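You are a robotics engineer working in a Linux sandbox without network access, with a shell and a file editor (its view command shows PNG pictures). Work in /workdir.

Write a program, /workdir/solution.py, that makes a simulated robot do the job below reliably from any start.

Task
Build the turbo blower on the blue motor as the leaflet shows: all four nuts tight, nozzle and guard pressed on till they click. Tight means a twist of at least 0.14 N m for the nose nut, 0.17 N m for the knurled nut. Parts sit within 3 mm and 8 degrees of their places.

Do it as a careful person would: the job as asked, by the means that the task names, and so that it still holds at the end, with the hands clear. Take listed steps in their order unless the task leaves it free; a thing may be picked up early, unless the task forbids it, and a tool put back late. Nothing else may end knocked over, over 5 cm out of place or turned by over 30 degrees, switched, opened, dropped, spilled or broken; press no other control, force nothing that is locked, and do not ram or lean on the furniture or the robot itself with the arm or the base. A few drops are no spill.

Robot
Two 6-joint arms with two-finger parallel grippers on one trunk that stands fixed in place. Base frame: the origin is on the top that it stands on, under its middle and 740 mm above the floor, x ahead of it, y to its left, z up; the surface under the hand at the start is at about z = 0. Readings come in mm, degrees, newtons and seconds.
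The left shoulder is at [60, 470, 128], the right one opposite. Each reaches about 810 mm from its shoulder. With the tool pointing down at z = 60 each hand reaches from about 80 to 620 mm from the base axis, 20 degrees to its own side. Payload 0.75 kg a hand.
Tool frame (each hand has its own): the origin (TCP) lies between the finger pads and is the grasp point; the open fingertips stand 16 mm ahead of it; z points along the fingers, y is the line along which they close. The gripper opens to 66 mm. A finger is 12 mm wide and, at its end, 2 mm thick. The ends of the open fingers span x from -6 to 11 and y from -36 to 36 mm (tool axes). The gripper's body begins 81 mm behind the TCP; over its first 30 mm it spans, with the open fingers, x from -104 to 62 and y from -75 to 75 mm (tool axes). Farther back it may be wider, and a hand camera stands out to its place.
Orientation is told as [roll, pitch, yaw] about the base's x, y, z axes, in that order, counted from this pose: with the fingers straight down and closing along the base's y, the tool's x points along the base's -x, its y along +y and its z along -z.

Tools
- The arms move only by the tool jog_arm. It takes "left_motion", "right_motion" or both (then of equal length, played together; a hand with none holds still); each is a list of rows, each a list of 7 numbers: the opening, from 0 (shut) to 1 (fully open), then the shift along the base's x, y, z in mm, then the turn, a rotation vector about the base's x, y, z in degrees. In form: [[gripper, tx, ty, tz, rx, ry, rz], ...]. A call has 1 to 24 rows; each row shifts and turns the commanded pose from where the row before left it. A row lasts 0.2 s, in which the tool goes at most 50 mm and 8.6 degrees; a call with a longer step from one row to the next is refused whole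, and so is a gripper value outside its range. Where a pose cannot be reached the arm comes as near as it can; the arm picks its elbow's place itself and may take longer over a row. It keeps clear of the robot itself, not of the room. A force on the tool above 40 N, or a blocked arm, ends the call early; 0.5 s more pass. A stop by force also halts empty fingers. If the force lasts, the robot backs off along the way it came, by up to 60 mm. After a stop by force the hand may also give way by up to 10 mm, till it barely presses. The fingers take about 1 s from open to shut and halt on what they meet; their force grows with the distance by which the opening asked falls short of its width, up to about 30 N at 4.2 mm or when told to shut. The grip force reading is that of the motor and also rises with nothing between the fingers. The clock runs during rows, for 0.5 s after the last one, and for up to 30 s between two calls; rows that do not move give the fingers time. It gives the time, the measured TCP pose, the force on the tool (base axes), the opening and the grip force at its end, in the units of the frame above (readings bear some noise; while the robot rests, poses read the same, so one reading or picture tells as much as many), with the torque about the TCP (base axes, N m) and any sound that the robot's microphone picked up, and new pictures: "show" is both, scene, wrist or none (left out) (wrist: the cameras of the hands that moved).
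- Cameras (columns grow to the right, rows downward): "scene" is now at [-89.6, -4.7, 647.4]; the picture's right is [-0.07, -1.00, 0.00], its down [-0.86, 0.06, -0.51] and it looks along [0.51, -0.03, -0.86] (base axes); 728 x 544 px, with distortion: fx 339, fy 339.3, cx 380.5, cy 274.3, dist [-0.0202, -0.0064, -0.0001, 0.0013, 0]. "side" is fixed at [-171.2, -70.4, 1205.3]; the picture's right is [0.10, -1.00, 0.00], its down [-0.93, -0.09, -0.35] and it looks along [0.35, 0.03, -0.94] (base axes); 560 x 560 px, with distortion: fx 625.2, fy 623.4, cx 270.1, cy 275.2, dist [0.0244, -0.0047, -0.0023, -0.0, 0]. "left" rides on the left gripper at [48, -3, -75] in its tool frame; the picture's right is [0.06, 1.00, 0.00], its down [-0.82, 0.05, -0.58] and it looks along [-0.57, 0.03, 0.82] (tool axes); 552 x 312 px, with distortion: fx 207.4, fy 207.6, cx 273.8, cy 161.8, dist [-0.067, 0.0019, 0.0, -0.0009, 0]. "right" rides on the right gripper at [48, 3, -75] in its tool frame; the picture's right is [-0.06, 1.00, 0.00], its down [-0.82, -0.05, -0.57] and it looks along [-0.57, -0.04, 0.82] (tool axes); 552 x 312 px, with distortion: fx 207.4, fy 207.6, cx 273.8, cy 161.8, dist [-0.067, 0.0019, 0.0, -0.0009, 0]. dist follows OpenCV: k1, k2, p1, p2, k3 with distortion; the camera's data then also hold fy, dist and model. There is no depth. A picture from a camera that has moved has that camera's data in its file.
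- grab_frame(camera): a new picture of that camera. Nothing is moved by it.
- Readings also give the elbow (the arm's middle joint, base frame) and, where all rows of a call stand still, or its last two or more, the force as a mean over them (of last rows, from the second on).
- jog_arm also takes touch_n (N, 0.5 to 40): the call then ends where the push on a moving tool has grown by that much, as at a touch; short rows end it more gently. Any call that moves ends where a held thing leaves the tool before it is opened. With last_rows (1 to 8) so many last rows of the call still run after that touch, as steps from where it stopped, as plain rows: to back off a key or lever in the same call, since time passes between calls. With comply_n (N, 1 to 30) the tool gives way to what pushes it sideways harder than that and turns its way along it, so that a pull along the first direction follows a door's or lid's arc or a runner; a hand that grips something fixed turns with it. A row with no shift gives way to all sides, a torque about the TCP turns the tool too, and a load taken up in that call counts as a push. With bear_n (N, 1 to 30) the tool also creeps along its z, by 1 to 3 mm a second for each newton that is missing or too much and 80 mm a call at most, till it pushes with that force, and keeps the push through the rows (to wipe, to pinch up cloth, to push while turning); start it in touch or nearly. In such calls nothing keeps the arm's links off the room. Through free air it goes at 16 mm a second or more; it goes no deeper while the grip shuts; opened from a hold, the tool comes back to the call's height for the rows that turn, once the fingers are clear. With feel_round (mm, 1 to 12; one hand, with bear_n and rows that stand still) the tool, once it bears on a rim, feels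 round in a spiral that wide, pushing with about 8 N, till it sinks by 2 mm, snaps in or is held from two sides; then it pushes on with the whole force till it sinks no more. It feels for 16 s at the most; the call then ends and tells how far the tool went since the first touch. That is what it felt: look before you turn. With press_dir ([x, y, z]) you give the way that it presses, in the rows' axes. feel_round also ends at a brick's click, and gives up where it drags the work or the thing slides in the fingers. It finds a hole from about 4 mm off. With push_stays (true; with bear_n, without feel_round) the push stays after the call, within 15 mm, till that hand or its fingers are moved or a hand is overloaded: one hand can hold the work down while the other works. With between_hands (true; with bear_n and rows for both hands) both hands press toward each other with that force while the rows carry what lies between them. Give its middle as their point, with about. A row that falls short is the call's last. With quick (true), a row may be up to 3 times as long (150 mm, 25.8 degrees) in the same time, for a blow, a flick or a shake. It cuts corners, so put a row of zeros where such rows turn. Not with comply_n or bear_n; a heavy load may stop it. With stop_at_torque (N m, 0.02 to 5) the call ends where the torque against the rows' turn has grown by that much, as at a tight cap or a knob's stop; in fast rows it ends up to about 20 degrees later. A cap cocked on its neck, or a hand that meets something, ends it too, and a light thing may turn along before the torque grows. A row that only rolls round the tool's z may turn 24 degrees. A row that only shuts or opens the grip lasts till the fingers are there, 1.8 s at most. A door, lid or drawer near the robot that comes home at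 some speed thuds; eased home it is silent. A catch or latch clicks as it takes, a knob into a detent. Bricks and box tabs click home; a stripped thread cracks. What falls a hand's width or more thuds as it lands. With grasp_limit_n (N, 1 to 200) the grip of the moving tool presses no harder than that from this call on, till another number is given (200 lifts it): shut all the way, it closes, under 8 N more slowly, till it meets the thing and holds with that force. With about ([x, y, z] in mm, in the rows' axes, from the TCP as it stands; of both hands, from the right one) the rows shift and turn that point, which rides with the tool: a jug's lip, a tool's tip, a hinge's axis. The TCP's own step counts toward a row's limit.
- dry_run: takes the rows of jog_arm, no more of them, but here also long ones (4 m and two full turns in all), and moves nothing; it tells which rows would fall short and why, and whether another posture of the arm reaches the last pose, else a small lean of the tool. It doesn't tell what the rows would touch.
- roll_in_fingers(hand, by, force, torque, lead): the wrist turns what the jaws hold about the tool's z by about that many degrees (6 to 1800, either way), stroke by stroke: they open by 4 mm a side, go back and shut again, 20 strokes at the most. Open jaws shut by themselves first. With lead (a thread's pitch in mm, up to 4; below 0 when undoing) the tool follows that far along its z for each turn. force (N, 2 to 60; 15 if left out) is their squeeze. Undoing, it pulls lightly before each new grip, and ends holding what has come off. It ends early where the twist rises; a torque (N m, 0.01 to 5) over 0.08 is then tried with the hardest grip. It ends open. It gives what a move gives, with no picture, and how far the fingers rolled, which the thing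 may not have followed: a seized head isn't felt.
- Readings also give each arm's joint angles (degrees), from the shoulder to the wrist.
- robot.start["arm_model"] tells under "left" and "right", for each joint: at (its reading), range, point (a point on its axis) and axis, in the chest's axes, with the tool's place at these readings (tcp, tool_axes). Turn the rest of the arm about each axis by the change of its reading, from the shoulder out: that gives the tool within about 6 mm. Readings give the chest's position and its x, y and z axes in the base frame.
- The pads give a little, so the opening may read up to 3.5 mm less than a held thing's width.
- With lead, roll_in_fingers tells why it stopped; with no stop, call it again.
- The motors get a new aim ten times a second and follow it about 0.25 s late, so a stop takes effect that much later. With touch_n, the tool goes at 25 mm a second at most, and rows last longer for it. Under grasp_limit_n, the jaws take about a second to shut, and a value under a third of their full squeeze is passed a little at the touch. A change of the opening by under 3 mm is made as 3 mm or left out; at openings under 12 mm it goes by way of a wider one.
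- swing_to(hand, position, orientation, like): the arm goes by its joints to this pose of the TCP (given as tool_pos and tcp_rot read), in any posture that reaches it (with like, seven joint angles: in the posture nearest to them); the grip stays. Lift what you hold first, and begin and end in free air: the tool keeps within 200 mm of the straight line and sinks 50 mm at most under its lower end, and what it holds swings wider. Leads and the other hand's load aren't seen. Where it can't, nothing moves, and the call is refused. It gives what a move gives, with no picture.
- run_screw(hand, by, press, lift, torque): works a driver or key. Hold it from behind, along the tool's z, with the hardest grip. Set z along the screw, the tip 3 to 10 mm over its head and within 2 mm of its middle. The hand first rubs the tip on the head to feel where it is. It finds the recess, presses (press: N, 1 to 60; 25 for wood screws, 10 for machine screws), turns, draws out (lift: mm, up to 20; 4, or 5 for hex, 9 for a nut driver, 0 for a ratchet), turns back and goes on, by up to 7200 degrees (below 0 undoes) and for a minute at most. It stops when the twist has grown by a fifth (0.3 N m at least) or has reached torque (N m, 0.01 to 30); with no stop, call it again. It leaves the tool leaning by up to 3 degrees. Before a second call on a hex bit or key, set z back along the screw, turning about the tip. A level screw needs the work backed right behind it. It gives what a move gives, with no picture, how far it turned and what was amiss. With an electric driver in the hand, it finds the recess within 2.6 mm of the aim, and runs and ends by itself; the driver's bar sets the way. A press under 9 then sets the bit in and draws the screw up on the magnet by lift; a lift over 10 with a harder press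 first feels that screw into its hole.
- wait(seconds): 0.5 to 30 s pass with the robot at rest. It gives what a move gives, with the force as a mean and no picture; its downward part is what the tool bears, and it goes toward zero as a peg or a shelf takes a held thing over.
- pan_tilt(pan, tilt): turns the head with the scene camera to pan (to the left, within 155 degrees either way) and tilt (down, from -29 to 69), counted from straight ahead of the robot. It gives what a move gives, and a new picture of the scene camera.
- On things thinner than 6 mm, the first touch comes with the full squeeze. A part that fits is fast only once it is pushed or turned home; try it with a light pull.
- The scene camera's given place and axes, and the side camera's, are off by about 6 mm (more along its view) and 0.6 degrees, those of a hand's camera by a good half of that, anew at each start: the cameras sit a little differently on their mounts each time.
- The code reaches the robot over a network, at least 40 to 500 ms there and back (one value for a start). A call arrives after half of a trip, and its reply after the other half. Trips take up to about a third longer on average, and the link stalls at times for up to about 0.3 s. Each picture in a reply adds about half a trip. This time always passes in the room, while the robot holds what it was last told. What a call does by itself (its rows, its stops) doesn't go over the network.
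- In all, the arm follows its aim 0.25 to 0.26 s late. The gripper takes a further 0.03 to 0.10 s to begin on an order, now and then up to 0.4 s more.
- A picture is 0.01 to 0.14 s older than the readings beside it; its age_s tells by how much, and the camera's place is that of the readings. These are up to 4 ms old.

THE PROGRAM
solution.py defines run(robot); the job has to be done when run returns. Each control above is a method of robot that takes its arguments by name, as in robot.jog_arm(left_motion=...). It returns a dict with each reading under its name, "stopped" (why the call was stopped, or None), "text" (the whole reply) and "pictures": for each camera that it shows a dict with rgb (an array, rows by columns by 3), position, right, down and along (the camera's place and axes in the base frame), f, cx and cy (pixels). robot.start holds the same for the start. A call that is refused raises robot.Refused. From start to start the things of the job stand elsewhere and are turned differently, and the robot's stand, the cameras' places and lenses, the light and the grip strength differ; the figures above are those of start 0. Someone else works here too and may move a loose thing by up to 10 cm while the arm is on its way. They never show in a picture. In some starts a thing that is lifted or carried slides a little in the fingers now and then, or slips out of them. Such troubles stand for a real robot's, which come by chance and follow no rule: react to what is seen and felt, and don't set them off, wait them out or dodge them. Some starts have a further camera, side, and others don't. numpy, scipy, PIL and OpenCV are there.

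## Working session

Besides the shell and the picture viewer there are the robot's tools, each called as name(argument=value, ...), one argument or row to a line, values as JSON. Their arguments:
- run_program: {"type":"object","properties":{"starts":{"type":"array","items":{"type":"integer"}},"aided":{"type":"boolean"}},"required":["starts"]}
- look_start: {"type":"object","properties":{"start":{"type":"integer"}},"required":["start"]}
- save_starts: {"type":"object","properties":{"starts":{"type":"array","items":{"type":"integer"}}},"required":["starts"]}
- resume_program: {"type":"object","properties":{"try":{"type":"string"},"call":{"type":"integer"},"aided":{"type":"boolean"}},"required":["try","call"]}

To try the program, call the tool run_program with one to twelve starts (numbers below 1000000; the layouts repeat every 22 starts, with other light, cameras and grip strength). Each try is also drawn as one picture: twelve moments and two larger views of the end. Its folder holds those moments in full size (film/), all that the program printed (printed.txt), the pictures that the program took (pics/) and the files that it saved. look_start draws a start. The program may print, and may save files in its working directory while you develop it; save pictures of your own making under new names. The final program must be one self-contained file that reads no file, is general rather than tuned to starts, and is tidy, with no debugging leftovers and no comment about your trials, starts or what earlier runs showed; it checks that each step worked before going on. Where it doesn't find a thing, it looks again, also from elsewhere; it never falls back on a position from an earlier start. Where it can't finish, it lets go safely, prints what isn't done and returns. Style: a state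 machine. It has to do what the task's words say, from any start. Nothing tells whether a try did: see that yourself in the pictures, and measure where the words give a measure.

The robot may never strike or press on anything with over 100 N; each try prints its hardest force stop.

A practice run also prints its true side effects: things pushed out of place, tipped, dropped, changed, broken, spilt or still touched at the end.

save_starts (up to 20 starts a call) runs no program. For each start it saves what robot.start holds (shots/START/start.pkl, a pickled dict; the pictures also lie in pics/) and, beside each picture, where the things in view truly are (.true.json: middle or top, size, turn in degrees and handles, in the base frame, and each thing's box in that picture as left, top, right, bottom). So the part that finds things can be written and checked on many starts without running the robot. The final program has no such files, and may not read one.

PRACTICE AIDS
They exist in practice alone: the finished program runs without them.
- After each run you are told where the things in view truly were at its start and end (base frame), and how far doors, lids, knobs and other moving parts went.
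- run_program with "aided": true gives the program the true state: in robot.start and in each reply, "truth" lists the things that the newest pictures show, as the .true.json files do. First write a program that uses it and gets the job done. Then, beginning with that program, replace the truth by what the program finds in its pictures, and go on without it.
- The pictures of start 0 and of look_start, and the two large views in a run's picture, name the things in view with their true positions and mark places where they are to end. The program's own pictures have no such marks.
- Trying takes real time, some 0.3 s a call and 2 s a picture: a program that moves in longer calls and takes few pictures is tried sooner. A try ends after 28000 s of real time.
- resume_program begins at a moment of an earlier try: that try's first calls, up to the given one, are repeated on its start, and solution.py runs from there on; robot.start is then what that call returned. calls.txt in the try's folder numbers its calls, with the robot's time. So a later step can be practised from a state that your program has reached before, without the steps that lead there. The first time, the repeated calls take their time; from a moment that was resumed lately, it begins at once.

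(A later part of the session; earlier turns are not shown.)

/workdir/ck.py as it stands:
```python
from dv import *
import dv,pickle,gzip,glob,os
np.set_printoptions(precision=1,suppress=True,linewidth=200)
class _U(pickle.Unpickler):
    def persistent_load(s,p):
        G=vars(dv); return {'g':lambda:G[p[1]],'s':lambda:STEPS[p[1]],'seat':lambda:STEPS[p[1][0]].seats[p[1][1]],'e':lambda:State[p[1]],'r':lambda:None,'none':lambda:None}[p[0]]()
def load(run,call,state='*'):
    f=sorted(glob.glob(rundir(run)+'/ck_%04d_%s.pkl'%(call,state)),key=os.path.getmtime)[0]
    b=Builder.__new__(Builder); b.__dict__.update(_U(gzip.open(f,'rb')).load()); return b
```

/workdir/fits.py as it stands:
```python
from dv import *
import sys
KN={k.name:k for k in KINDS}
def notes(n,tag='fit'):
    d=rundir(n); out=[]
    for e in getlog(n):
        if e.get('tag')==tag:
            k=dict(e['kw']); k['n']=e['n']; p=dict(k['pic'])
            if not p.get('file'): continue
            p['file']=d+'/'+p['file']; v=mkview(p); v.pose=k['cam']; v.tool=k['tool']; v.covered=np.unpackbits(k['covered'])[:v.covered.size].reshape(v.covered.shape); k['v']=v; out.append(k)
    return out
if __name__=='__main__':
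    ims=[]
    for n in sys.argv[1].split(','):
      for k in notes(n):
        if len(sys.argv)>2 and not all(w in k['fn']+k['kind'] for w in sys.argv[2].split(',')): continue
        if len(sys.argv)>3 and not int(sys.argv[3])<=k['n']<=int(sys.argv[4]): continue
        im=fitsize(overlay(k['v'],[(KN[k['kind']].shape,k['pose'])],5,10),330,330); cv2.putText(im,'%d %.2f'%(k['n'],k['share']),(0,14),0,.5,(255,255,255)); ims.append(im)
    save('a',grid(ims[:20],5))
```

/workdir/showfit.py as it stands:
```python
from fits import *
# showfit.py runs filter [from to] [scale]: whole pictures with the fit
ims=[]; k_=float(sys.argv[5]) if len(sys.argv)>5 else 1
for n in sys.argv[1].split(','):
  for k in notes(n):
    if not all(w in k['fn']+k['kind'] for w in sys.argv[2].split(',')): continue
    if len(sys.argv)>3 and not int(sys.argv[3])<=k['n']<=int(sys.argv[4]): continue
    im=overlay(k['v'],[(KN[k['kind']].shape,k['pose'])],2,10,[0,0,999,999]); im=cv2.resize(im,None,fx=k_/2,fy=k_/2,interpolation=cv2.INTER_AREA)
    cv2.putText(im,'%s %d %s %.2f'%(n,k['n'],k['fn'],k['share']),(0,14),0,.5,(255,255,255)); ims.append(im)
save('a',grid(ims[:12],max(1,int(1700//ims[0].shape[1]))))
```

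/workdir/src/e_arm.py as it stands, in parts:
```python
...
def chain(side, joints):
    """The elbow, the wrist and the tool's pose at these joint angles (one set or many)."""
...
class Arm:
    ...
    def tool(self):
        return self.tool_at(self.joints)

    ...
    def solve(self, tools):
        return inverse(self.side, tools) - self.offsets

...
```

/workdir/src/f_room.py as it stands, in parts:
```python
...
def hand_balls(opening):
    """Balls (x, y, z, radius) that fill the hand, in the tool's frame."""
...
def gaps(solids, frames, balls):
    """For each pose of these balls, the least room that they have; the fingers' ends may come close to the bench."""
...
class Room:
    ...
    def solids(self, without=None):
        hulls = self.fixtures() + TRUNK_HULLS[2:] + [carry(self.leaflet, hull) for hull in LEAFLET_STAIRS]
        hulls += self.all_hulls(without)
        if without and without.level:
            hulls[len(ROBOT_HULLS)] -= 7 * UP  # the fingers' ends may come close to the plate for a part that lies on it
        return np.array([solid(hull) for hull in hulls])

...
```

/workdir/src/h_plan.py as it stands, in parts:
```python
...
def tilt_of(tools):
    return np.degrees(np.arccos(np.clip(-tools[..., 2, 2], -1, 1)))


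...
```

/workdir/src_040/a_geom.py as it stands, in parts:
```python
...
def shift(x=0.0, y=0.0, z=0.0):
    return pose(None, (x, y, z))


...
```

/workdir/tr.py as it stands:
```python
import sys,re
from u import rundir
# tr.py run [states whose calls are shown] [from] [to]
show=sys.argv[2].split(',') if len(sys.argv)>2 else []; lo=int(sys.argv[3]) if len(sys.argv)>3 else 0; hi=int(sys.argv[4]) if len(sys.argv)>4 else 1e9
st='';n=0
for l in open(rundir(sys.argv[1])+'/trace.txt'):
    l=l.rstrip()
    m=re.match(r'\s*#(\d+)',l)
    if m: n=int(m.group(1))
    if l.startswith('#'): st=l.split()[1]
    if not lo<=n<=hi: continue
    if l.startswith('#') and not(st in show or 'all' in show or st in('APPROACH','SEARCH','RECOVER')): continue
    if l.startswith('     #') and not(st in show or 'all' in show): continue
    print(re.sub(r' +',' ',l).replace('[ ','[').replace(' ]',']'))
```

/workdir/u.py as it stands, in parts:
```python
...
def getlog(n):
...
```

```bash
cd /workdir; python tr.py 47_44 all 165 200 | cut -c1-190; python tr.py 47_47 all 598 630 | cut -c1-190 | head -50
```

```text
 #165 r rows 2 w 7.4 gf 33 F [1. 0. -9.] rel [-0.1 -1.6 -4. 0.3 0.2 -0.4]
 #166 r rows 8 w 7.4 gf 33 F [3. 15. -5.] rel [0.1 0.9 -53. -0.2 0.2 -0.3]
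 in_hand diffuser vane share 0.70 n 32 seen 1.00 [-0.1 -0.3 0.1 -0.5 0. 1.8] near 0.70 far 0.54 [2.4 -0.1 -0.9 -0.4 -5.7 1.6] at [203.5 105.9 60.2] TRUE c[207. 106. 60.] z[48. 73.] yaw 33 ti
#166 CARRY diffuser vane left 13 cpu 48
 #167 r rows 22 w 7.4 gf 33 F [1. 4. 9.] rel [13.2 -0.7 21.3 0.2 -8.6 -0.1]
 in_hand diffuser vane share 0.54 n 25 seen 1.00 [1.1 0.3 0.4 0.4 0.1 -1.3] near 0.54 far 0.67 [5.5 -0.2 0.8 -0.2 4.9 0.9] at [328.8 -107.8 109.8] TRUE c[336. -112. 102.] z[83. 121.] yaw -32
#167 SLOT diffuser vane left 13 cpu 49
 #168 r rows 3 w 7.1 gf 33 F [5. 5. 15.] rel [17.6 1.1 19.1 0.8 -9.5 0.]
 #169 r rows 2 w 6.2 gf 33 F [6. 6. 16.] rel [12.7 0.4 14.3 0.7 -8. 0.1]
 #170 r rows 2 w 5.9 gf 33 F [4. 4. 11.] rel [8.8 0.1 13.6 0.6 -7.7 0.5]
 #171 r rows 2 w 5.9 gf 32 F [-1. 1. 12.] rel [7.2 0.2 13.3 0.6 -7.6 0.6]
 #172 r rows 2 w 5.6 gf 33 F [-2. 5. 13.] rel [8.2 -0. 13. 0.4 -7.4 0.8]
 #173 r rows 2 w 5.6 gf 33 F [-3. 2. 12.] rel [10.2 -0. 12.5 0.4 -7.2 0.8]
 #174 r rows 5 w 5.3 gf 33 F [1. 2. 16.] rel [16.4 0.7 10.3 1.1 -7.5 -0.1]
 #175 r rows 7 w 4.7 gf 33 F [-5. -7. 8.] rel [-2.2 0.2 4.1 0.6 -7. 0.4]
 #176 r rows 5 w 4.7 gf 34 F [2. 17. 5.] rel [-7. -0.2 -0.3 0.5 -5.4 0.6]
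 #177 r rows 4 w 4.7 gf 33 F [-0. 14. 8.] rel [-9. 0.8 0.9 1.2 1.7 0.9]
 #178 r rows 5 w 4.7 gf 33 F [6. 15. 2.] rel [-0.5 -0.3 -3.8 0.3 1.1 0.1]
 #179 r rows 3 w 5.3 gf 5 F [5. 15. 2.] rel [-0.3 0. -3.7 0.5 1.1 0.1]
 #180 r rows 3 w 5.3 gf 6 F [-4. 0. 12.] rel [-0.1 -0. -3.8 0.6 1.1 0.1]
#180 RELEASE diffuser vane left 13 cpu 49
 #181 r rows 3 w 16.4 gf 0 F [-2. -4. -2.] at [315. -99. 99.]
 #182 r rows 4 w 16.4 gf 0 F [0. 2. -9.] at [316. -99. 118.]
#182 CHECK diffuser vane left 13 cpu 49
 #183 r rows 11 w 66.0 gf 0 F [8. 12. 1.] at [261. -163. 155.]
 on_motor diffuser vane share 0.26 n 12 seen 0.82 [-1.8 0.6 6.5 -0.6 9.9 -0.4] at [319.6 -99.9 94.1] TRUE c[311. -95. 96.] z[84. 108.] yaw 152 tilt 180
 #184 r rows 23 w 66.0 gf 0 F [4. 2. -5.] at [291. -471. 290.]
 #185 l rows 21 w 65.7 gf 0 F [-14. 21. -5.] at [402. -62. 143.]
 on_motor diffuser vane share 0.29 n 16 seen 1.00 [2.5 -0.2 3.3 -0. -6.9 -0.2] at [319.8 -101.1 91.] TRUE c[311. -95. 96.] z[84. 108.] yaw 152 tilt 180
!! the diffuser vane is not in its seat
#185 RECOVER diffuser vane left 13 cpu 49
#185 NEXT diffuser vane left 13 cpu 49
#186 APPROACH diffuser vane left 13 cpu 51
 #187 l rows 23 w 20.1 gf 0 F [12. -5. -2.] at [342. 449. 80.]
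 examine diffuser vane share 0.78 n 62 seen 1.00 [-0.6 -0.4 0.1 -0.1 -0.1 7.7] at [353.4 459.8 11.9] TRUE c[358. 457. 12.] z[0. 24.] yaw 52 tilt 0
#187 GRASP diffuser vane left 13 cpu 52
 #188 l rows 6 w 20.1 gf 0 F [1. -1. 6.] rel [0.7 0.3 -18.1 0.2 0.1 0.]
 sharpen diffuser vane share 0.87 n 58 seen 1.00 [-0.6 -0. 0.5 -0. -0.1 0.1] at [353. 459.2 12.4] TRUE c[358. 457. 12.] z[0. 24.] yaw 52 tilt 0
 #189 l rows 4 w 20.1 gf 0 F [1. -2. 7.] rel [0.1 0.7 -0.6 0.1 -0. 0.]
 #190 l rows 3 w 7.4 gf 33 F [-0. -2. 9.] rel [0.2 0.9 -0.2 0.1 -0. 0.]
 #191 l rows 2 w 7.4 gf 33 F [1. 1. -11.] rel [-2.6 0.5 -4.7 -0.2 0.1 0.]
 #192 l rows 8 w 7.4 gf 33 F [3. 1. -9.] rel [-2.3 0.4 -55.3 -0. 0.3 0.]
 in_hand diffuser vane share 0.58 n 39 seen 1.00 [0.4 -0. 0.3 -0.7 -0.5 1.6] near 0.58 far 0.76 [3.7 -0.1 -0.5 -1.1 -14.8 1.1] at [342.8 446.6 64.6] TRUE c[348. 444. 64.] z[52. 76.] yaw 54 t
#192 CARRY diffuser vane left 13 cpu 52
 #194 l rows 31 w 7.4 gf 33 F [10. -22. 0.] rel [10.2 0.3 20.9 0. -7.9 0.1]
 in_hand diffuser vane share 0.54 n 36 seen 1.00 [0.5 0.2 -0. 0.5 -0.8 -0.3] near 0.54 far 0.64 [3. 0.1 -0.1 0.1 -15.7 -0.6] at [280. -89.7 108.6] TRUE c[281. -90. 111.] z[97. 125.] yaw -81 
#194 SLOT diffuser vane left 13 cpu 53
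 #195 l rows 3 w 7.4 gf 33 F [-5. 11. 1.] rel [10.2 -0.3 15.8 0.2 -8.3 0.]
 #196 l rows 5 w 7.4 gf 34 F [2. -3. 7.] rel [10.4 -0.6 5.1 -0. -8. -0.]
 #197 l rows 7 w 7.4 gf 33 F [10. -26. -1.] rel [-0. -0. 5.2 -0.1 -8.3 -0.]
 #198 l rows 5 w 7.1 gf 33 F [10. -21. -1.] rel [-0.7 0.1 5.1 0.1 -7.7 0.1]
 #199 l rows 4 w 7.1 gf 33 F [-8. 19. -3.] rel [-0.9 0.3 0.7 0. -0.4 0.3]
 #200 l rows 5 w 7.1 gf 33 F [1. 3. 7.] rel [-0.6 0.5 0.6 0.1 -0.1 -0.1]
 #598 r rows 14 w 35.7 gf 0 F [5. 11. 0.] at [182. -176. 80.]
 examine knurled nut share 0.89 n 86 seen 1.00 [-0.2 -0.2 -0.9 0. -0. 0.] at [182.4 -177.1 8.] TRUE c[180. -179. 9.] z[0. 18.] yaw 163 tilt 0
#598 GRASP knurled nut left 3 cpu 93
 #599 r rows 6 w 35.7 gf 0 F [2. 3. 6.] rel [0.2 1. -13.5 0.2 -0.1 -0.1]
 sharpen knurled nut share 0.86 n 83 seen 1.00 [0.2 0.4 -0.2 0. -0. 0.] at [182.5 -176.7 7.8] TRUE c[180. -179. 9.] z[0. 18.] yaw 163 tilt 0
 #600 r rows 4 w 35.7 gf 0 F [0. 3. 6.] rel [-0.2 0.7 0.6 0.4 -0.2 -0.2]
 #601 r rows 3 w 22.4 gf 27 F [-0. 4. 5.] rel [0.3 0.1 1.9 0.3 -0.1 -0.2]
 #602 r rows 2 w 22.8 gf 27 F [-1. -1. -10.] rel [0.5 0.5 -3. 0.4 0.2 -0.4]
 #603 r rows 8 w 0.0 gf 21 F [2. 5. 1.] rel [0.1 1. -40.6 0. -0. -0.4] stopped in row 6 (right hand): the held thing left the tool
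!! stopped in row 6 (right hand): the held thing left the tool; the commanded pose is now the measured one
#603 RECOVER knurled nut left 3 cpu 93
 #605 r rows 3 w 0.0 gf 21 F [1. -0. -2.] rel [0.3 1.2 42.5 0.3 0. 0.1]
 #606 r rows 3 w 36.0 gf 0 F [1. 0. -2.] at [183. -175. 65.]
 #607 r rows 8 w 36.0 gf 0 F [-0. -0. -10.] at [182. -177. 105.]
#607 NEXT knurled nut left 3 cpu 93
#608 SEARCH knurled nut left 3 cpu 94
 #609 r rows 16 w 66.1 gf 0 F [2. 1. -9.] at [289. -470. 290.]
 stock pics/658_scene.png +nut[189 -199]
#610 NEXT knurled nut left 3 cpu 94
#611 APPROACH knurled nut left 3 cpu 95
 #612 r rows 17 w 36.0 gf 0 F [2. 1. 6.] at [189. -200. 81.]
 examine knurled nut share 0.84 n 68 seen 1.00 [-0. -0.1 0. -3.1 0. -0.] at [183.1 -194.5 11.8] TRUE c[180. -197. 12.] z[-2. 26.] yaw -177 tilt 90
#612 APPROACH knurled nut left 3 cpu 96
 #614 r rows 25 w 36.0 gf 0 F [8. 4. -5.] at [201. -249. 56.]
 examine knurled nut share 0.92 n 89 seen 1.00 [0.7 -0.8 -2.3 -0.1 -0. 0.] at [182.5 -194. 11.1] TRUE c[180. -197. 12.] z[-2. 26.] yaw -177 tilt 90
#614 GRASP knurled nut left 3 cpu 97
 #615 r rows 6 w 36.0 gf 0 F [-2. -3. 6.] rel [1.6 0.7 -15. 0.1 0.2 0.1]
 sharpen knurled nut share 0.77 n 73 seen 1.00 [0.3 -1.4 -1.1 -4.4 -0. -0.] at [181.7 -192.9 10.8] TRUE c[180. -197. 12.] z[-2. 26.] yaw -177 tilt 90
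 #616 r rows 2 w 36.0 gf 0 F [-7. -8. 5.] rel [-0.2 -0.5 -13.4 -0.2 0.3 0.1]
 #617 r rows 4 w 36.0 gf 0 F [-6. -8. 7.] rel [-0.5 -0.5 1.4 0. 0.6 -0.2]
 #618 r rows 3 w 23.1 gf 27 F [-6. -6. 5.] rel [-1.2 -0.4 2.2 0.1 0.5 -0.2]
 #619 r rows 2 w 23.1 gf 28 F [-2. -0. -11.] rel [-5. -0.4 -1.1 0.2 0.4 -0.3]
 #620 r rows 8 w 23.1 gf 27 F [-2. 1. -11.] rel [-4.6 1.1 -51.9 0. 0.2 -0.1]
 in_hand knurled nut share 0.56 n 50 seen 1.00 [-0.3 -0. 0.6 -2.7 0.2 2.2] near 0.56 far 0.74 [-0.1 0. 3.2 -2.4 -3.6 1.8] at [193.2 -231.8 48.3] TRUE c[191. -234. 49.] z[35. 62.] yaw -165 ti
 in_hand knurled nut share 0.68 n 62 seen 1.00 [-0.2 0.1 0.6 -0.8 0.1 0.7] near 0.68 far 0.73 [0. -0.2 2.6 -1.3 -3.6 0.6] at [192.9 -231.8 48.2] TRUE c[191. -234. 49.] z[35. 62.] yaw -165 ti
 in_hand knurled nut share 0.68 n 62 seen 1.00 [-0.2 0.1 0.6 -0.8 0.1 0.7] near 0.68 far 0.73 [0. -0.2 2.6 -1.3 -3.6 0.6] at [192.9 -231.8 48.2] TRUE c[191. -234. 49.] z[35. 62.] yaw -165 ti
#620 CARRY knurled nut left 3 cpu 97
 #622 r rows 29 w 22.8 gf 27 F [-1. 3. 5.] rel [-0.3 0.8 25.8 0.1 -0.1 -0.]
 in_hand knurled nut share 0.61 n 56 seen 1.00 [0.3 -0.3 0.2 -0.2 0.1 0.2] near 0.61 far 0.79 [2.1 -0.3 -0.6 -0.2 -5.6 -0.5] at [134.5 -45.6 34.6] TRUE c[131. -47. 36.] z[27. 46.] yaw -49 ti
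#622 SET_DOWN knurled nut left 3 cpu 98
 #623 r rows 4 w 22.8 gf 27 F [-2. 3. 4.] rel [-1.1 1.4 4.8 0.2 0.4 0.2]
 #624 r rows 4 w 22.8 gf 27 F [-2. 3. 5.] rel [-0.8 0.6 -1.1 0.3 0.1 -0.1]
 #625 r rows 3 w 36.0 gf 0 F [-2. 0. 5.] rel [-1.3 0.8 -2.4 0.3 0.2 0.1]
 #626 r rows 8 w 36.0 gf 0 F [0. 9. -4.] at [126. -52. 16.]
!! out of reach
#626 RECOVER knurled nut left 3 cpu 98
!! it found no way there; nothing moved
#626 RECOVER knurled nut left 3 cpu 98
!! it found no way there; nothing moved
#626 RECOVER knurled nut left 3 cpu 98
```

```bash
cd /workdir && python - <<'E'
from dv import *
import ck
L=getlog('47_47')
for e in L:
    if e.get('n') in(622,626) and 'reply' in e or e.get('n')==626: print({k:(str(v)[:900]) for k,v in e.items() if k in('n','name','tag','text')}, e.keys())
b=ck.load('47_47',622,'SET_DOWN'); a=b.arm
print(a.solve(b.choice.tool),a.solve(b.choice.tool@shift(z=-55)),tilt_of(b.choice.tool),b.choice.tool, a.offsets)
E
sed -n '/^#626/,$p' runs/047_start47/trace.txt | head -5; tail -8 runs/047_start47/calls.txt | cut -c1-300; python showfit.py 47_44 vane 166 185 1.2; python tr.py 47_44 all 160 166 | cut -c1-200
```

```text
{'n': '626', 'name': 'jog_arm'} dict_keys(['n', 'name', 'kw', 'r', 'dt'])
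[ 97.4  17.5 121.5 -71.1  38.  -64.2] [102.7   8.9 123.7 -62.6  44.3 -70.4] 40.53106787070616 [[  0.6   0.6   0.5 128.2]
 [  0.4  -0.8   0.4 -50.4]
 [  0.6  -0.   -0.8  18.9]
 [  0.    0.    0.    1. ]] [-1.6 -0.4  0.5  4.4 -1.2 -2. ]
#626 RECOVER knurled nut left 3 cpu 98
!! it found no way there; nothing moved
#626 RECOVER knurled nut left 3 cpu 98
!! it found no way there; nothing moved
#626 RECOVER knurled nut left 3 cpu 98
619 1474.2 s jog_arm
620 1476.5 s jog_arm
621 1483.0 s jog_arm
622 1484.8 s jog_arm
623 1486.4 s jog_arm
624 1488.0 s jog_arm
625 1489.5 s jog_arm
626 1490.5 s jog_arm
 #160 r rows 4 w 20.5 gf 0 F [-4. -17. 2.] rel [0.3 -0. -2.1 0.3 0.5 -0.3]
 #161 r rows 2 w 20.5 gf 0 F [-1. -3. 2.] rel [-0.5 1.1 2.4 0.3 0.5 -0.1]
 #162 r rows 2 w 20.5 gf 0 F [-3. -22. -0.] rel [-1.3 1. 2.4 0. 0.4 -0.1]
 #163 r rows 2 w 20.5 gf 0 F [-3. -23. -1.] rel [0.6 -0.8 -1.5 0.2 0.6 0.]
 #164 r rows 3 w 7.4 gf 33 F [-3. -20. 1.] rel [-0.1 -1.5 -1.4 0.3 0.4 -0.4]
 #165 r rows 2 w 7.4 gf 33 F [1. 0. -9.] rel [-0.1 -1.6 -4. 0.3 0.2 -0.4]
 #166 r rows 8 w 7.4 gf 33 F [3. 15. -5.] rel [0.1 0.9 -53. -0.2 0.2 -0.3]
 in_hand diffuser vane share 0.70 n 32 seen 1.00 [-0.1 -0.3 0.1 -0.5 0. 1.8] near 0.70 far 0.54 [2.4 -0.1 -0.9 -0.4 -5.7 1.6] at [203.5 105.9 60.2] TRUE c[207. 106. 60.] z[48. 73.] yaw 33 tilt 1
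#166 CARRY diffuser vane left 13 cpu 48
```

View /workdir/v/a.png

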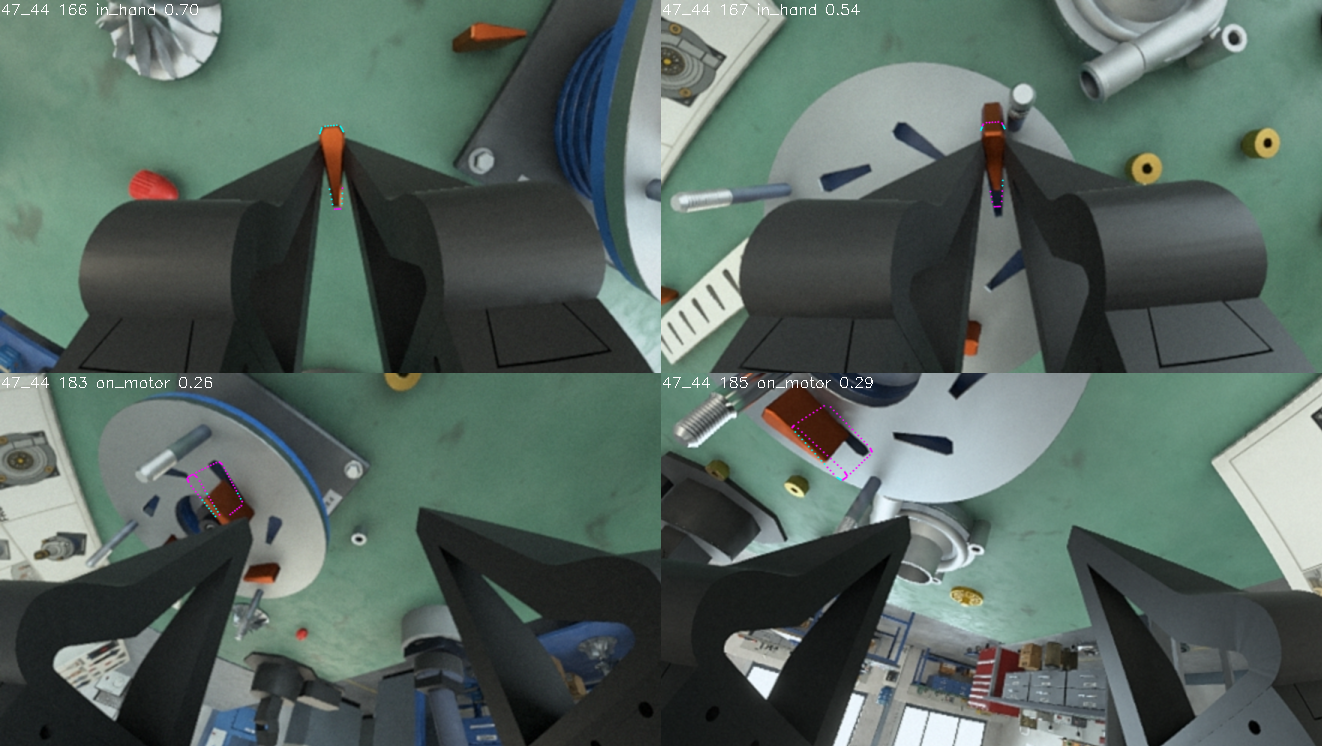

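```bash
cd /workdir && python - <<'E'
from dv import *
import ck
L=getlog('47_47')
for e in L:
    if e.get('n')==626 and 'r' in e: print(e['r']['text'][:1500]); print(e['kw'])
b=ck.load('47_47',622,'SET_DOWN'); a=b.arm
for back in (0,8,16,55):
    T=b.choice.tool@shift(z=-back); print(back,gaps(b.room.solids(b.thing),T,hand_balls(36)), [x.round() for x in chain('right',a.solve(T))[:2]])
E
ls *.py | tr '\n' ' '; cat om.py | head -30; cat jl.py | head -30
```

```text
time_s: 1490.5
left_tool_pos: [284.7, 469.0, 291.2]
left_tcp_rot: [0.0, 0.4, 2.3]
left_contact_force: [-1.0, -0.5, -0.5]
left_torque: [0.0, 0.0, 0.01]
left_gripper_width: 66.1
left_grip_force: 0.2
left_joint angles: [0.3, -23.8, 0.0, 101.4, 0.0, 102.8, 2.5]
left_elbow: [-7.1, 470.0, 427.2]
right_tool_pos: [119.7, -42.4, 21.6]
right_tcp_rot: [-0.2, 43.0, -140.5]
right_contact_force: [0.1, 9.3, -3.5]
right_torque: [0.06, 0.34, 0.24]
right_gripper_width: 36.0
right_grip_force: 0.0
right_joint angles: [97.5, 17.7, 0.0, 121.7, -71.0, 37.6, -64.2]
right_elbow: [40.9, -323.2, 395.8]
right hand out of reach, approached as far as the arm can: row 1 (row 1: the arm would meet the robot's body; short by 13.0 mm and 1.0 degrees)
right joints allow a turn about the tool's z of: [0.0, -10.0]
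chest position: [-0.2, 0.1, 128.0]
chest axes: [[1.0, 0.0, 0.0], [0.0, 1.0, 0.0], [0.0, 0.0, 1.0]]
head pan, tilt: [0.1, 59.0]
{'right_motion': [[0.5393759286775631, -3.226243946991403, -1.1502471150211164, 20.59570596587116, 1.7151787847529745, -0.0517898464611134, -0.2187749465826122], [0.5393759286775631, -3.8276236523916225, -3.4877515376979176, 5.864633709537884, 0.012382748065579721, -0.001445625968365863, -0.04862501229809822], [0.5393759286775631, -3.820622094109595, -3.4840927894042437, 5.872439859718213, 0.014451295302234456, -0.0013260239612846794, -0.05051396520024473], [0.5393759286775631, -3.813883051846858, -3.480259785387446, 5.880026451964028, 0.016593268699835663, -0.001084326732560991, -0.05239487100891583], [0.5393759286775631, -3.8074213368875576, -3.4762841816880865, 5.887344907826446, 0.01879073949623288, -0.0007155465345983158, -0.05426513201387874], [0.5393759286775631, -3.8012530136700917, -3.4721965609643775, 5.894346533469388, 0.021025057175344888, -0.0002150029263676684, -0.05612131314195888], [0.5393759286775631, -3.795394973572698, -3.468025768108177, 5.90098357872975, 0.023277158216835483, 0.0004214725398018005, -0.057959166174059044], [0.5393759286775631, 0.0, 0.0, 0.0, 0.0, 0.0, 0.0]], 'show': 'none'}
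0 12.631038665771484 [array([  41., -324.,  396.]), array([  16., -129.,  170.])]
8 11.763019561767578 [array([  40., -330.,  399.]), array([  12., -132.,  176.])]
16 11.318065643310547 [array([  39., -336.,  402.]), array([   8., -135.,  182.])]
55 20.67523956298828 [array([  37., -367.,  415.]), array([ -12., -151.,  212.])]
an1.py an2.py an3.py bm.py build.py cal1.py cal2.py ck.py cmpfit.py col1.py col2.py cv0.py det1.py det2.py det3.py det4.py det5.py det6.py devexp.py devlog.py devtail.py devtruth.py dry.py dry2.py dry3.py dry4.py dry5.py dry6.py ds.py dv.py e1.py e2.py e3.py e4.py e5.py e6.py ed.py ef.py ex.py ex2.py ex3.py exp.py exp1.py exp2.py exp_dry.py exp_k.py exp_lie.py exp_noz.py exp_vane.py fing.py fits.py fr.py jl.py jl2.py kin.py m1.py m2.py om.py oor.py p1.py pics.py plantest.py showfit.py simple.py slip.py solution.py srv.py srv2.py srv3.py stiff.py stiff2.py sv2.py t.py t1.py t2.py t3.py t4.py t5.py t6.py tr.py ts.py u.py vs.py vs2.py vt.py from fits import *
import collections
# on_motor: positives and negatives (pictures of earlier steps) by kind
runs=['36_%d'%i for i in (0,1,3,4,5,6,7,8,9,10,11,12)]
order=[BEARING,COLLAR,VANE,IMPELLER,SLEEVE,NOSE_NUT,CASING,KNURLED_NUT,NOZZLE,GUARD]
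P=collections.defaultdict(list); N=collections.defaultdict(list)
for r in runs:
    ks=notes(r); om=[k for k in ks if k['fn']=='on_motor']
    first={}
    for k in om:
        kind=KN[k['kind']]
        if kind is VANE: continue
        first.setdefault(kind,k)
        f=on_motor(k['v'],kind,k['ref']); P[kind.name].append((round(f.share,2),r,k['n']))
    for kind,k in first.items():
        prev=[q for q in om if order.index(KN[q['kind']])==order.index(kind)-1][-2:]
        for q in prev:
            f=on_motor(q['v'],kind,k['ref'])
            if f.seen>.5: N[kind.name].append(round(f.share,2))
for k in P: print(k,'pos',[float(x[0]) for x in sorted(P[k])[:10]],len(P[k]),sorted(P[k])[0][1:],'neg',[float(x) for x in sorted(N[k])[::-1][:8]])
from dv import *
import sys
np.set_printoptions(precision=2,suppress=True,linewidth=200,sign=' ')
def jointlog(run):
    aim={'left':None,'right':None}; out=[]
    for e in getlog(run):
        if e['name'] in('note','start'): continue
        r,kw=e['r'],e['kw']
        if e['name']=='swing_to':
            ro,pi,ya=kw['orientation']; aim[kw['hand']]=pose(rz(ya)@ry(pi)@rx(ro)@DOWN,kw['position']); sides=[kw['hand']]
        elif e['name']=='jog_arm': sides=[s for s in aim if s+'_motion' in kw]
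        else: continue
        for s in sides:
            if e['name']=='jog_arm' and aim[s] is not None:
                for row in kw[s+'_motion']:
                    aim[s]=pose(turn(row[4:])@aim[s][:3,:3],aim[s][:3,3]+row[1:4])
            if r['stopped'] or 'bear_n' in kw or 'out of reach' in r['text']: aim[s]=None
            if aim[s] is None: continue
            ro,pi,ya=r[s+'_tcp_rot']; T=pose(rz(ya)@ry(pi)@rx(ro)@DOWN,r[s+'_tool_pos'])
            out.append(dict(n=e['n'],side=s,cmd=inverse(s,aim[s]),q=inverse(s,T),rows=len(kw.get(s+'_motion',())),T=T,F=r[s+'_contact_force'],w=r[s+'_gripper_width'],t=r['time_s']))
    return out
if __name__=='__main__':
    p=None
    for d in jointlog(sys.argv[1]):
        if int(sys.argv[2])<=d['n']<=int(sys.argv[3]):
            print(d['n'],d['rows'],'q',d['q'][1:3].round(1),'dcmd',(d['cmd']-p['cmd'])[[0,1,2,4]],'dq',(d['q']-p['q'])[[0,1,2,4]],'e',(d['cmd']-d['q'])[[0,1,2,4]],'z %.1f'%d['T'][2,3])
        p=d
```

```bash
cd /workdir && for f in exp_dry.py dry5.py dry6.py oor.py; do echo "== $f"; cat $f | cut -c1-260 | head -40; done; ls -lt dry*.py *.pkl | head -12; cat runs/042_start18/printed.txt | head -5; ls runs/042_start18 runs/043_start18 runs/041_start21| head -30
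```

```text
== exp_dry.py
class Dev(Builder):
    def stop(s): return False
    def one(s):
        import pickle,time,re
        arm=s.arms[0]; S=SHOULDERS['left']
        for a in s.arms:
            a.fix_aim(); a.follow(spaced(a,[a.joints,a.solve(PARKED[a.side])],40)[1:],rest=2)
        rnd=np.random.default_rng(int(abs(s.robot.start['left_tool_pos'][0]*10))); out=[]
        for k in range(CFG.get('n',3)):
            if k%100==0:
                op=[66,20,35,0][(k//100)%4]; arm.grip(op)
            trunk=k%4==3
            while True:
                yaw=rnd.uniform(-180,180); z=rnd.choice([17,17,25,40,70,100,150])
                if trunk:
                    R=ry(rnd.uniform(-35,35))@rx(rnd.uniform(-40,20))@rz(yaw)@DOWN
                    p=np.array([rnd.uniform(170,230),rnd.uniform(-150,120),z]); d=np.array([-1,0,0.])
                else:
                    a=rnd.uniform(-95,70); R=rz(a)@ry(rnd.uniform(-25,45))@rx(rnd.uniform(-25,25))@rz(yaw)@DOWN
                    p=np.array((*(S[:2]+270*spokes(a)[:2]),z)); d=-spokes(a)
                far=pose(R,p)
                if np.isfinite(arm.strain(far)) and gaps([],far,hand_balls(66))>0: break
            j=np.linspace(arm.joints,arm.solve(far),5)[1:]
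            poses=list(arm.tool_at(j))+[shift(*d*8*i)@far for i in range(1,21)]
            cur=arm.aim; rows=[]
            for P in poses:
                rows.append(arm.row(np.r_[P[:3,3]-cur[:3,3],turn_vector(P[:3,:3]@cur[:3,:3].T)])); cur=P
            try: r=s.robot._r.dry_run(left_motion=rows)
            except s.robot.Refused as e: print('refused',e); continue
            out.append((arm.opening,trunk,np.array(poses),r['text']))
        pickle.dump(out,open('dry.pkl','wb'))
        return State.DONE
== dry5.py
from dry2 import *
from scipy.optimize import least_squares as LS
np.set_printoptions(precision=1)
base=[b for b in B if not b[1]]
T=np.array([b[2] for b in base]); ops=np.array([b[0] for b in base])
rel=T[:,:3,3]-S*(1,1,0)
def parts(p):
    c=np.array([p[0],p[1],p[2]]); L=np.einsum('nji,nj->ni',T[:,:3,:3],c-rel); L[:,1]=np.abs(L[:,1])
    H=p[3:].reshape(-1,4); P=H[None,:,:3]+np.array([0,.5,0])*ops[:,None,None]*(np.arange(len(H))<3)[None,:,None]
    return norm(L[:,None]-P)-H[:,3]
def f(p): return np.r_[parts(p).min(1),0.03*(p-p0)]
p0=np.r_[7,0,40,np.array([(3,3,5,112),(0,12,-22,120),(0,15,-55,125),(0,60,-87,122),(48,0,-79,115),(-88,0,-110,112),(0,0,-90,135),(0,0,-160,140)]).ravel()]
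r=LS(f,p0,loss='soft_l1',f_scale=2); e=parts(r.x).min(1); print(r.x[:3]); print(np.c_[r.x[3:].reshape(-1,4),np.bincount(parts(r.x).argmin(1),minlength=8)]); print(np.percentile(e,[0,1,5,25,50,75,95,99,100]))
az=np.degrees(np.arctan2(rel[:,1],rel[:,0]))
print([ (a,round(np.median(e[np.abs(az-a)<7.5]),1)) for a in range(-90,70,15)])
print([ (z,round(np.median(e[np.abs(rel[:,2]-z)<1]),1)) for z in (17,25,40,70,100)])
== dry6.py
from dry2 import *
from scipy.optimize import least_squares as LS
np.set_printoptions(precision=1)
base=[b for b in B if not b[1]]
T=np.array([b[2] for b in base]); ops=np.array([b[0] for b in base])
rel=T[:,:3,3]-S*(1,1,0)
def parts(p,nb):
    Bd=p[:4*nb].reshape(-1,4); Bd=np.r_[Bd,Bd*(1,-1,1,1)]
    H=p[4*nb:].reshape(-1,4); H=np.r_[H,H*(1,-1,1,1)]; nh=len(H)//2
    P=H[None,:,:3]+np.array([0,.5,0])*ops[:,None,None]*np.r_[np.arange(nh)<3,-1.*(np.arange(nh)<3)][None,:,None]
    W=np.einsum('nij,nkj->nki',T[:,:3,:3],P)+rel[:,None]
    return norm(W[:,:,None]-Bd[None,None,:,:3])-H[None,:,None,3]-Bd[None,None,:,3]
H0=np.array([(1,0,7,17),(-2,1,-37,34),(-3,0,-67,47),(-4,60,-100,25),(60,4,-100,14),(-90,15,-125,20)]).ravel()
for B0 in ([(30,30,45,75),(-30,30,45,75)],[(50,35,30,55),(0,60,30,55),(0,0,60,80)],[(40,40,40,65),(-40,40,40,65),(0,0,70,70)]):
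    nb=len(B0); p0=np.r_[np.ravel(B0),H0]
    f=lambda p:np.r_[parts(p,nb).min((1,2)),0.03*(p-p0)]
    r=LS(f,p0,loss='soft_l1',f_scale=2,max_nfev=60); E=parts(r.x,nb); e=E.min((1,2))
    print(np.c_[r.x[:4*nb].reshape(-1,4),np.bincount(E.min(1).argmin(1)%nb,minlength=nb)]); print(np.c_[r.x[4*nb:].reshape(-1,4),np.bincount(E.min(2).argmin(1)%6,minlength=6)]); print(np.percentile(e,[0,1,5,25,50,75,95,99,100]))
== oor.py
import sys,glob,pickle,re,numpy as np
from u import *
np.set_printoptions(precision=0,suppress=True,linewidth=200)
for d in sorted(glob.glob('runs/0[34][0-9]_start*')):
    n=d[5:].replace('_start','_')
    try: L=getlog(n)
    except Exception as e: continue
    for e in L:
        if 'r' not in e: continue
        r=e['r']; t=r.get('text','')
        if 'out of reach' in t:
            m=[l for l in t.split('\n') if 'out of reach' in l][0]
            s='left' if 'left_motion' in e['kw'] else 'right'
            print(n,e['n'],m[:230],np.array(r[s+'_joint angles']),np.array(r[s+'_tool_pos']))
-rw-r--r-- 1 agent agent  188151773 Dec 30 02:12 guards.pkl
-rw-r--r-- 1 agent agent 1475987009 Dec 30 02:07 nuts.pkl
-rw-r--r-- 1 agent agent       1271 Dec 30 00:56 dry6.py
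-rw-r--r-- 1 agent agent       1112 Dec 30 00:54 dry5.py
-rw-r--r-- 1 agent agent       1659 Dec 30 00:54 dry4.py
-rw-r--r-- 1 agent agent        980 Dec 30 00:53 dry3.py
-rw-r--r-- 1 agent agent       1311 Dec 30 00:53 dry2.py
-rw-r--r-- 1 agent agent        548 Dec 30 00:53 dry.py
-rw-r--r-- 1 agent agent      42353 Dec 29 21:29 vt.pkl
-rw-r--r-- 1 agent agent    2967883 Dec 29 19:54 srv3.pkl
-rw-r--r-- 1 agent agent    2082256 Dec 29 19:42 srv2.pkl
-rw-r--r-- 1 agent agent    3064670 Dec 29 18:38 sv2.pkl
end DONE left 18 built 0 calls 12 [] 0
runs/041_start21:
calls.txt
ck_0000_SURVEY.pkl
dry.pkl
film
film.png
log.pkl
pics
printed.txt
solution.py
trace.txt

runs/042_start18:
calls.txt
ck_0000_SURVEY.pkl
dry.pkl
film
film.png
log.pkl
pics
printed.txt
solution.py
trace.txt

runs/043_start18:
calls.txt
ck_0271_APPROACH.pkl
ck_0272_GRASP.pkl
ck_0279_CARRY.pkl
ck_0280_SET_DOWN.pkl
```

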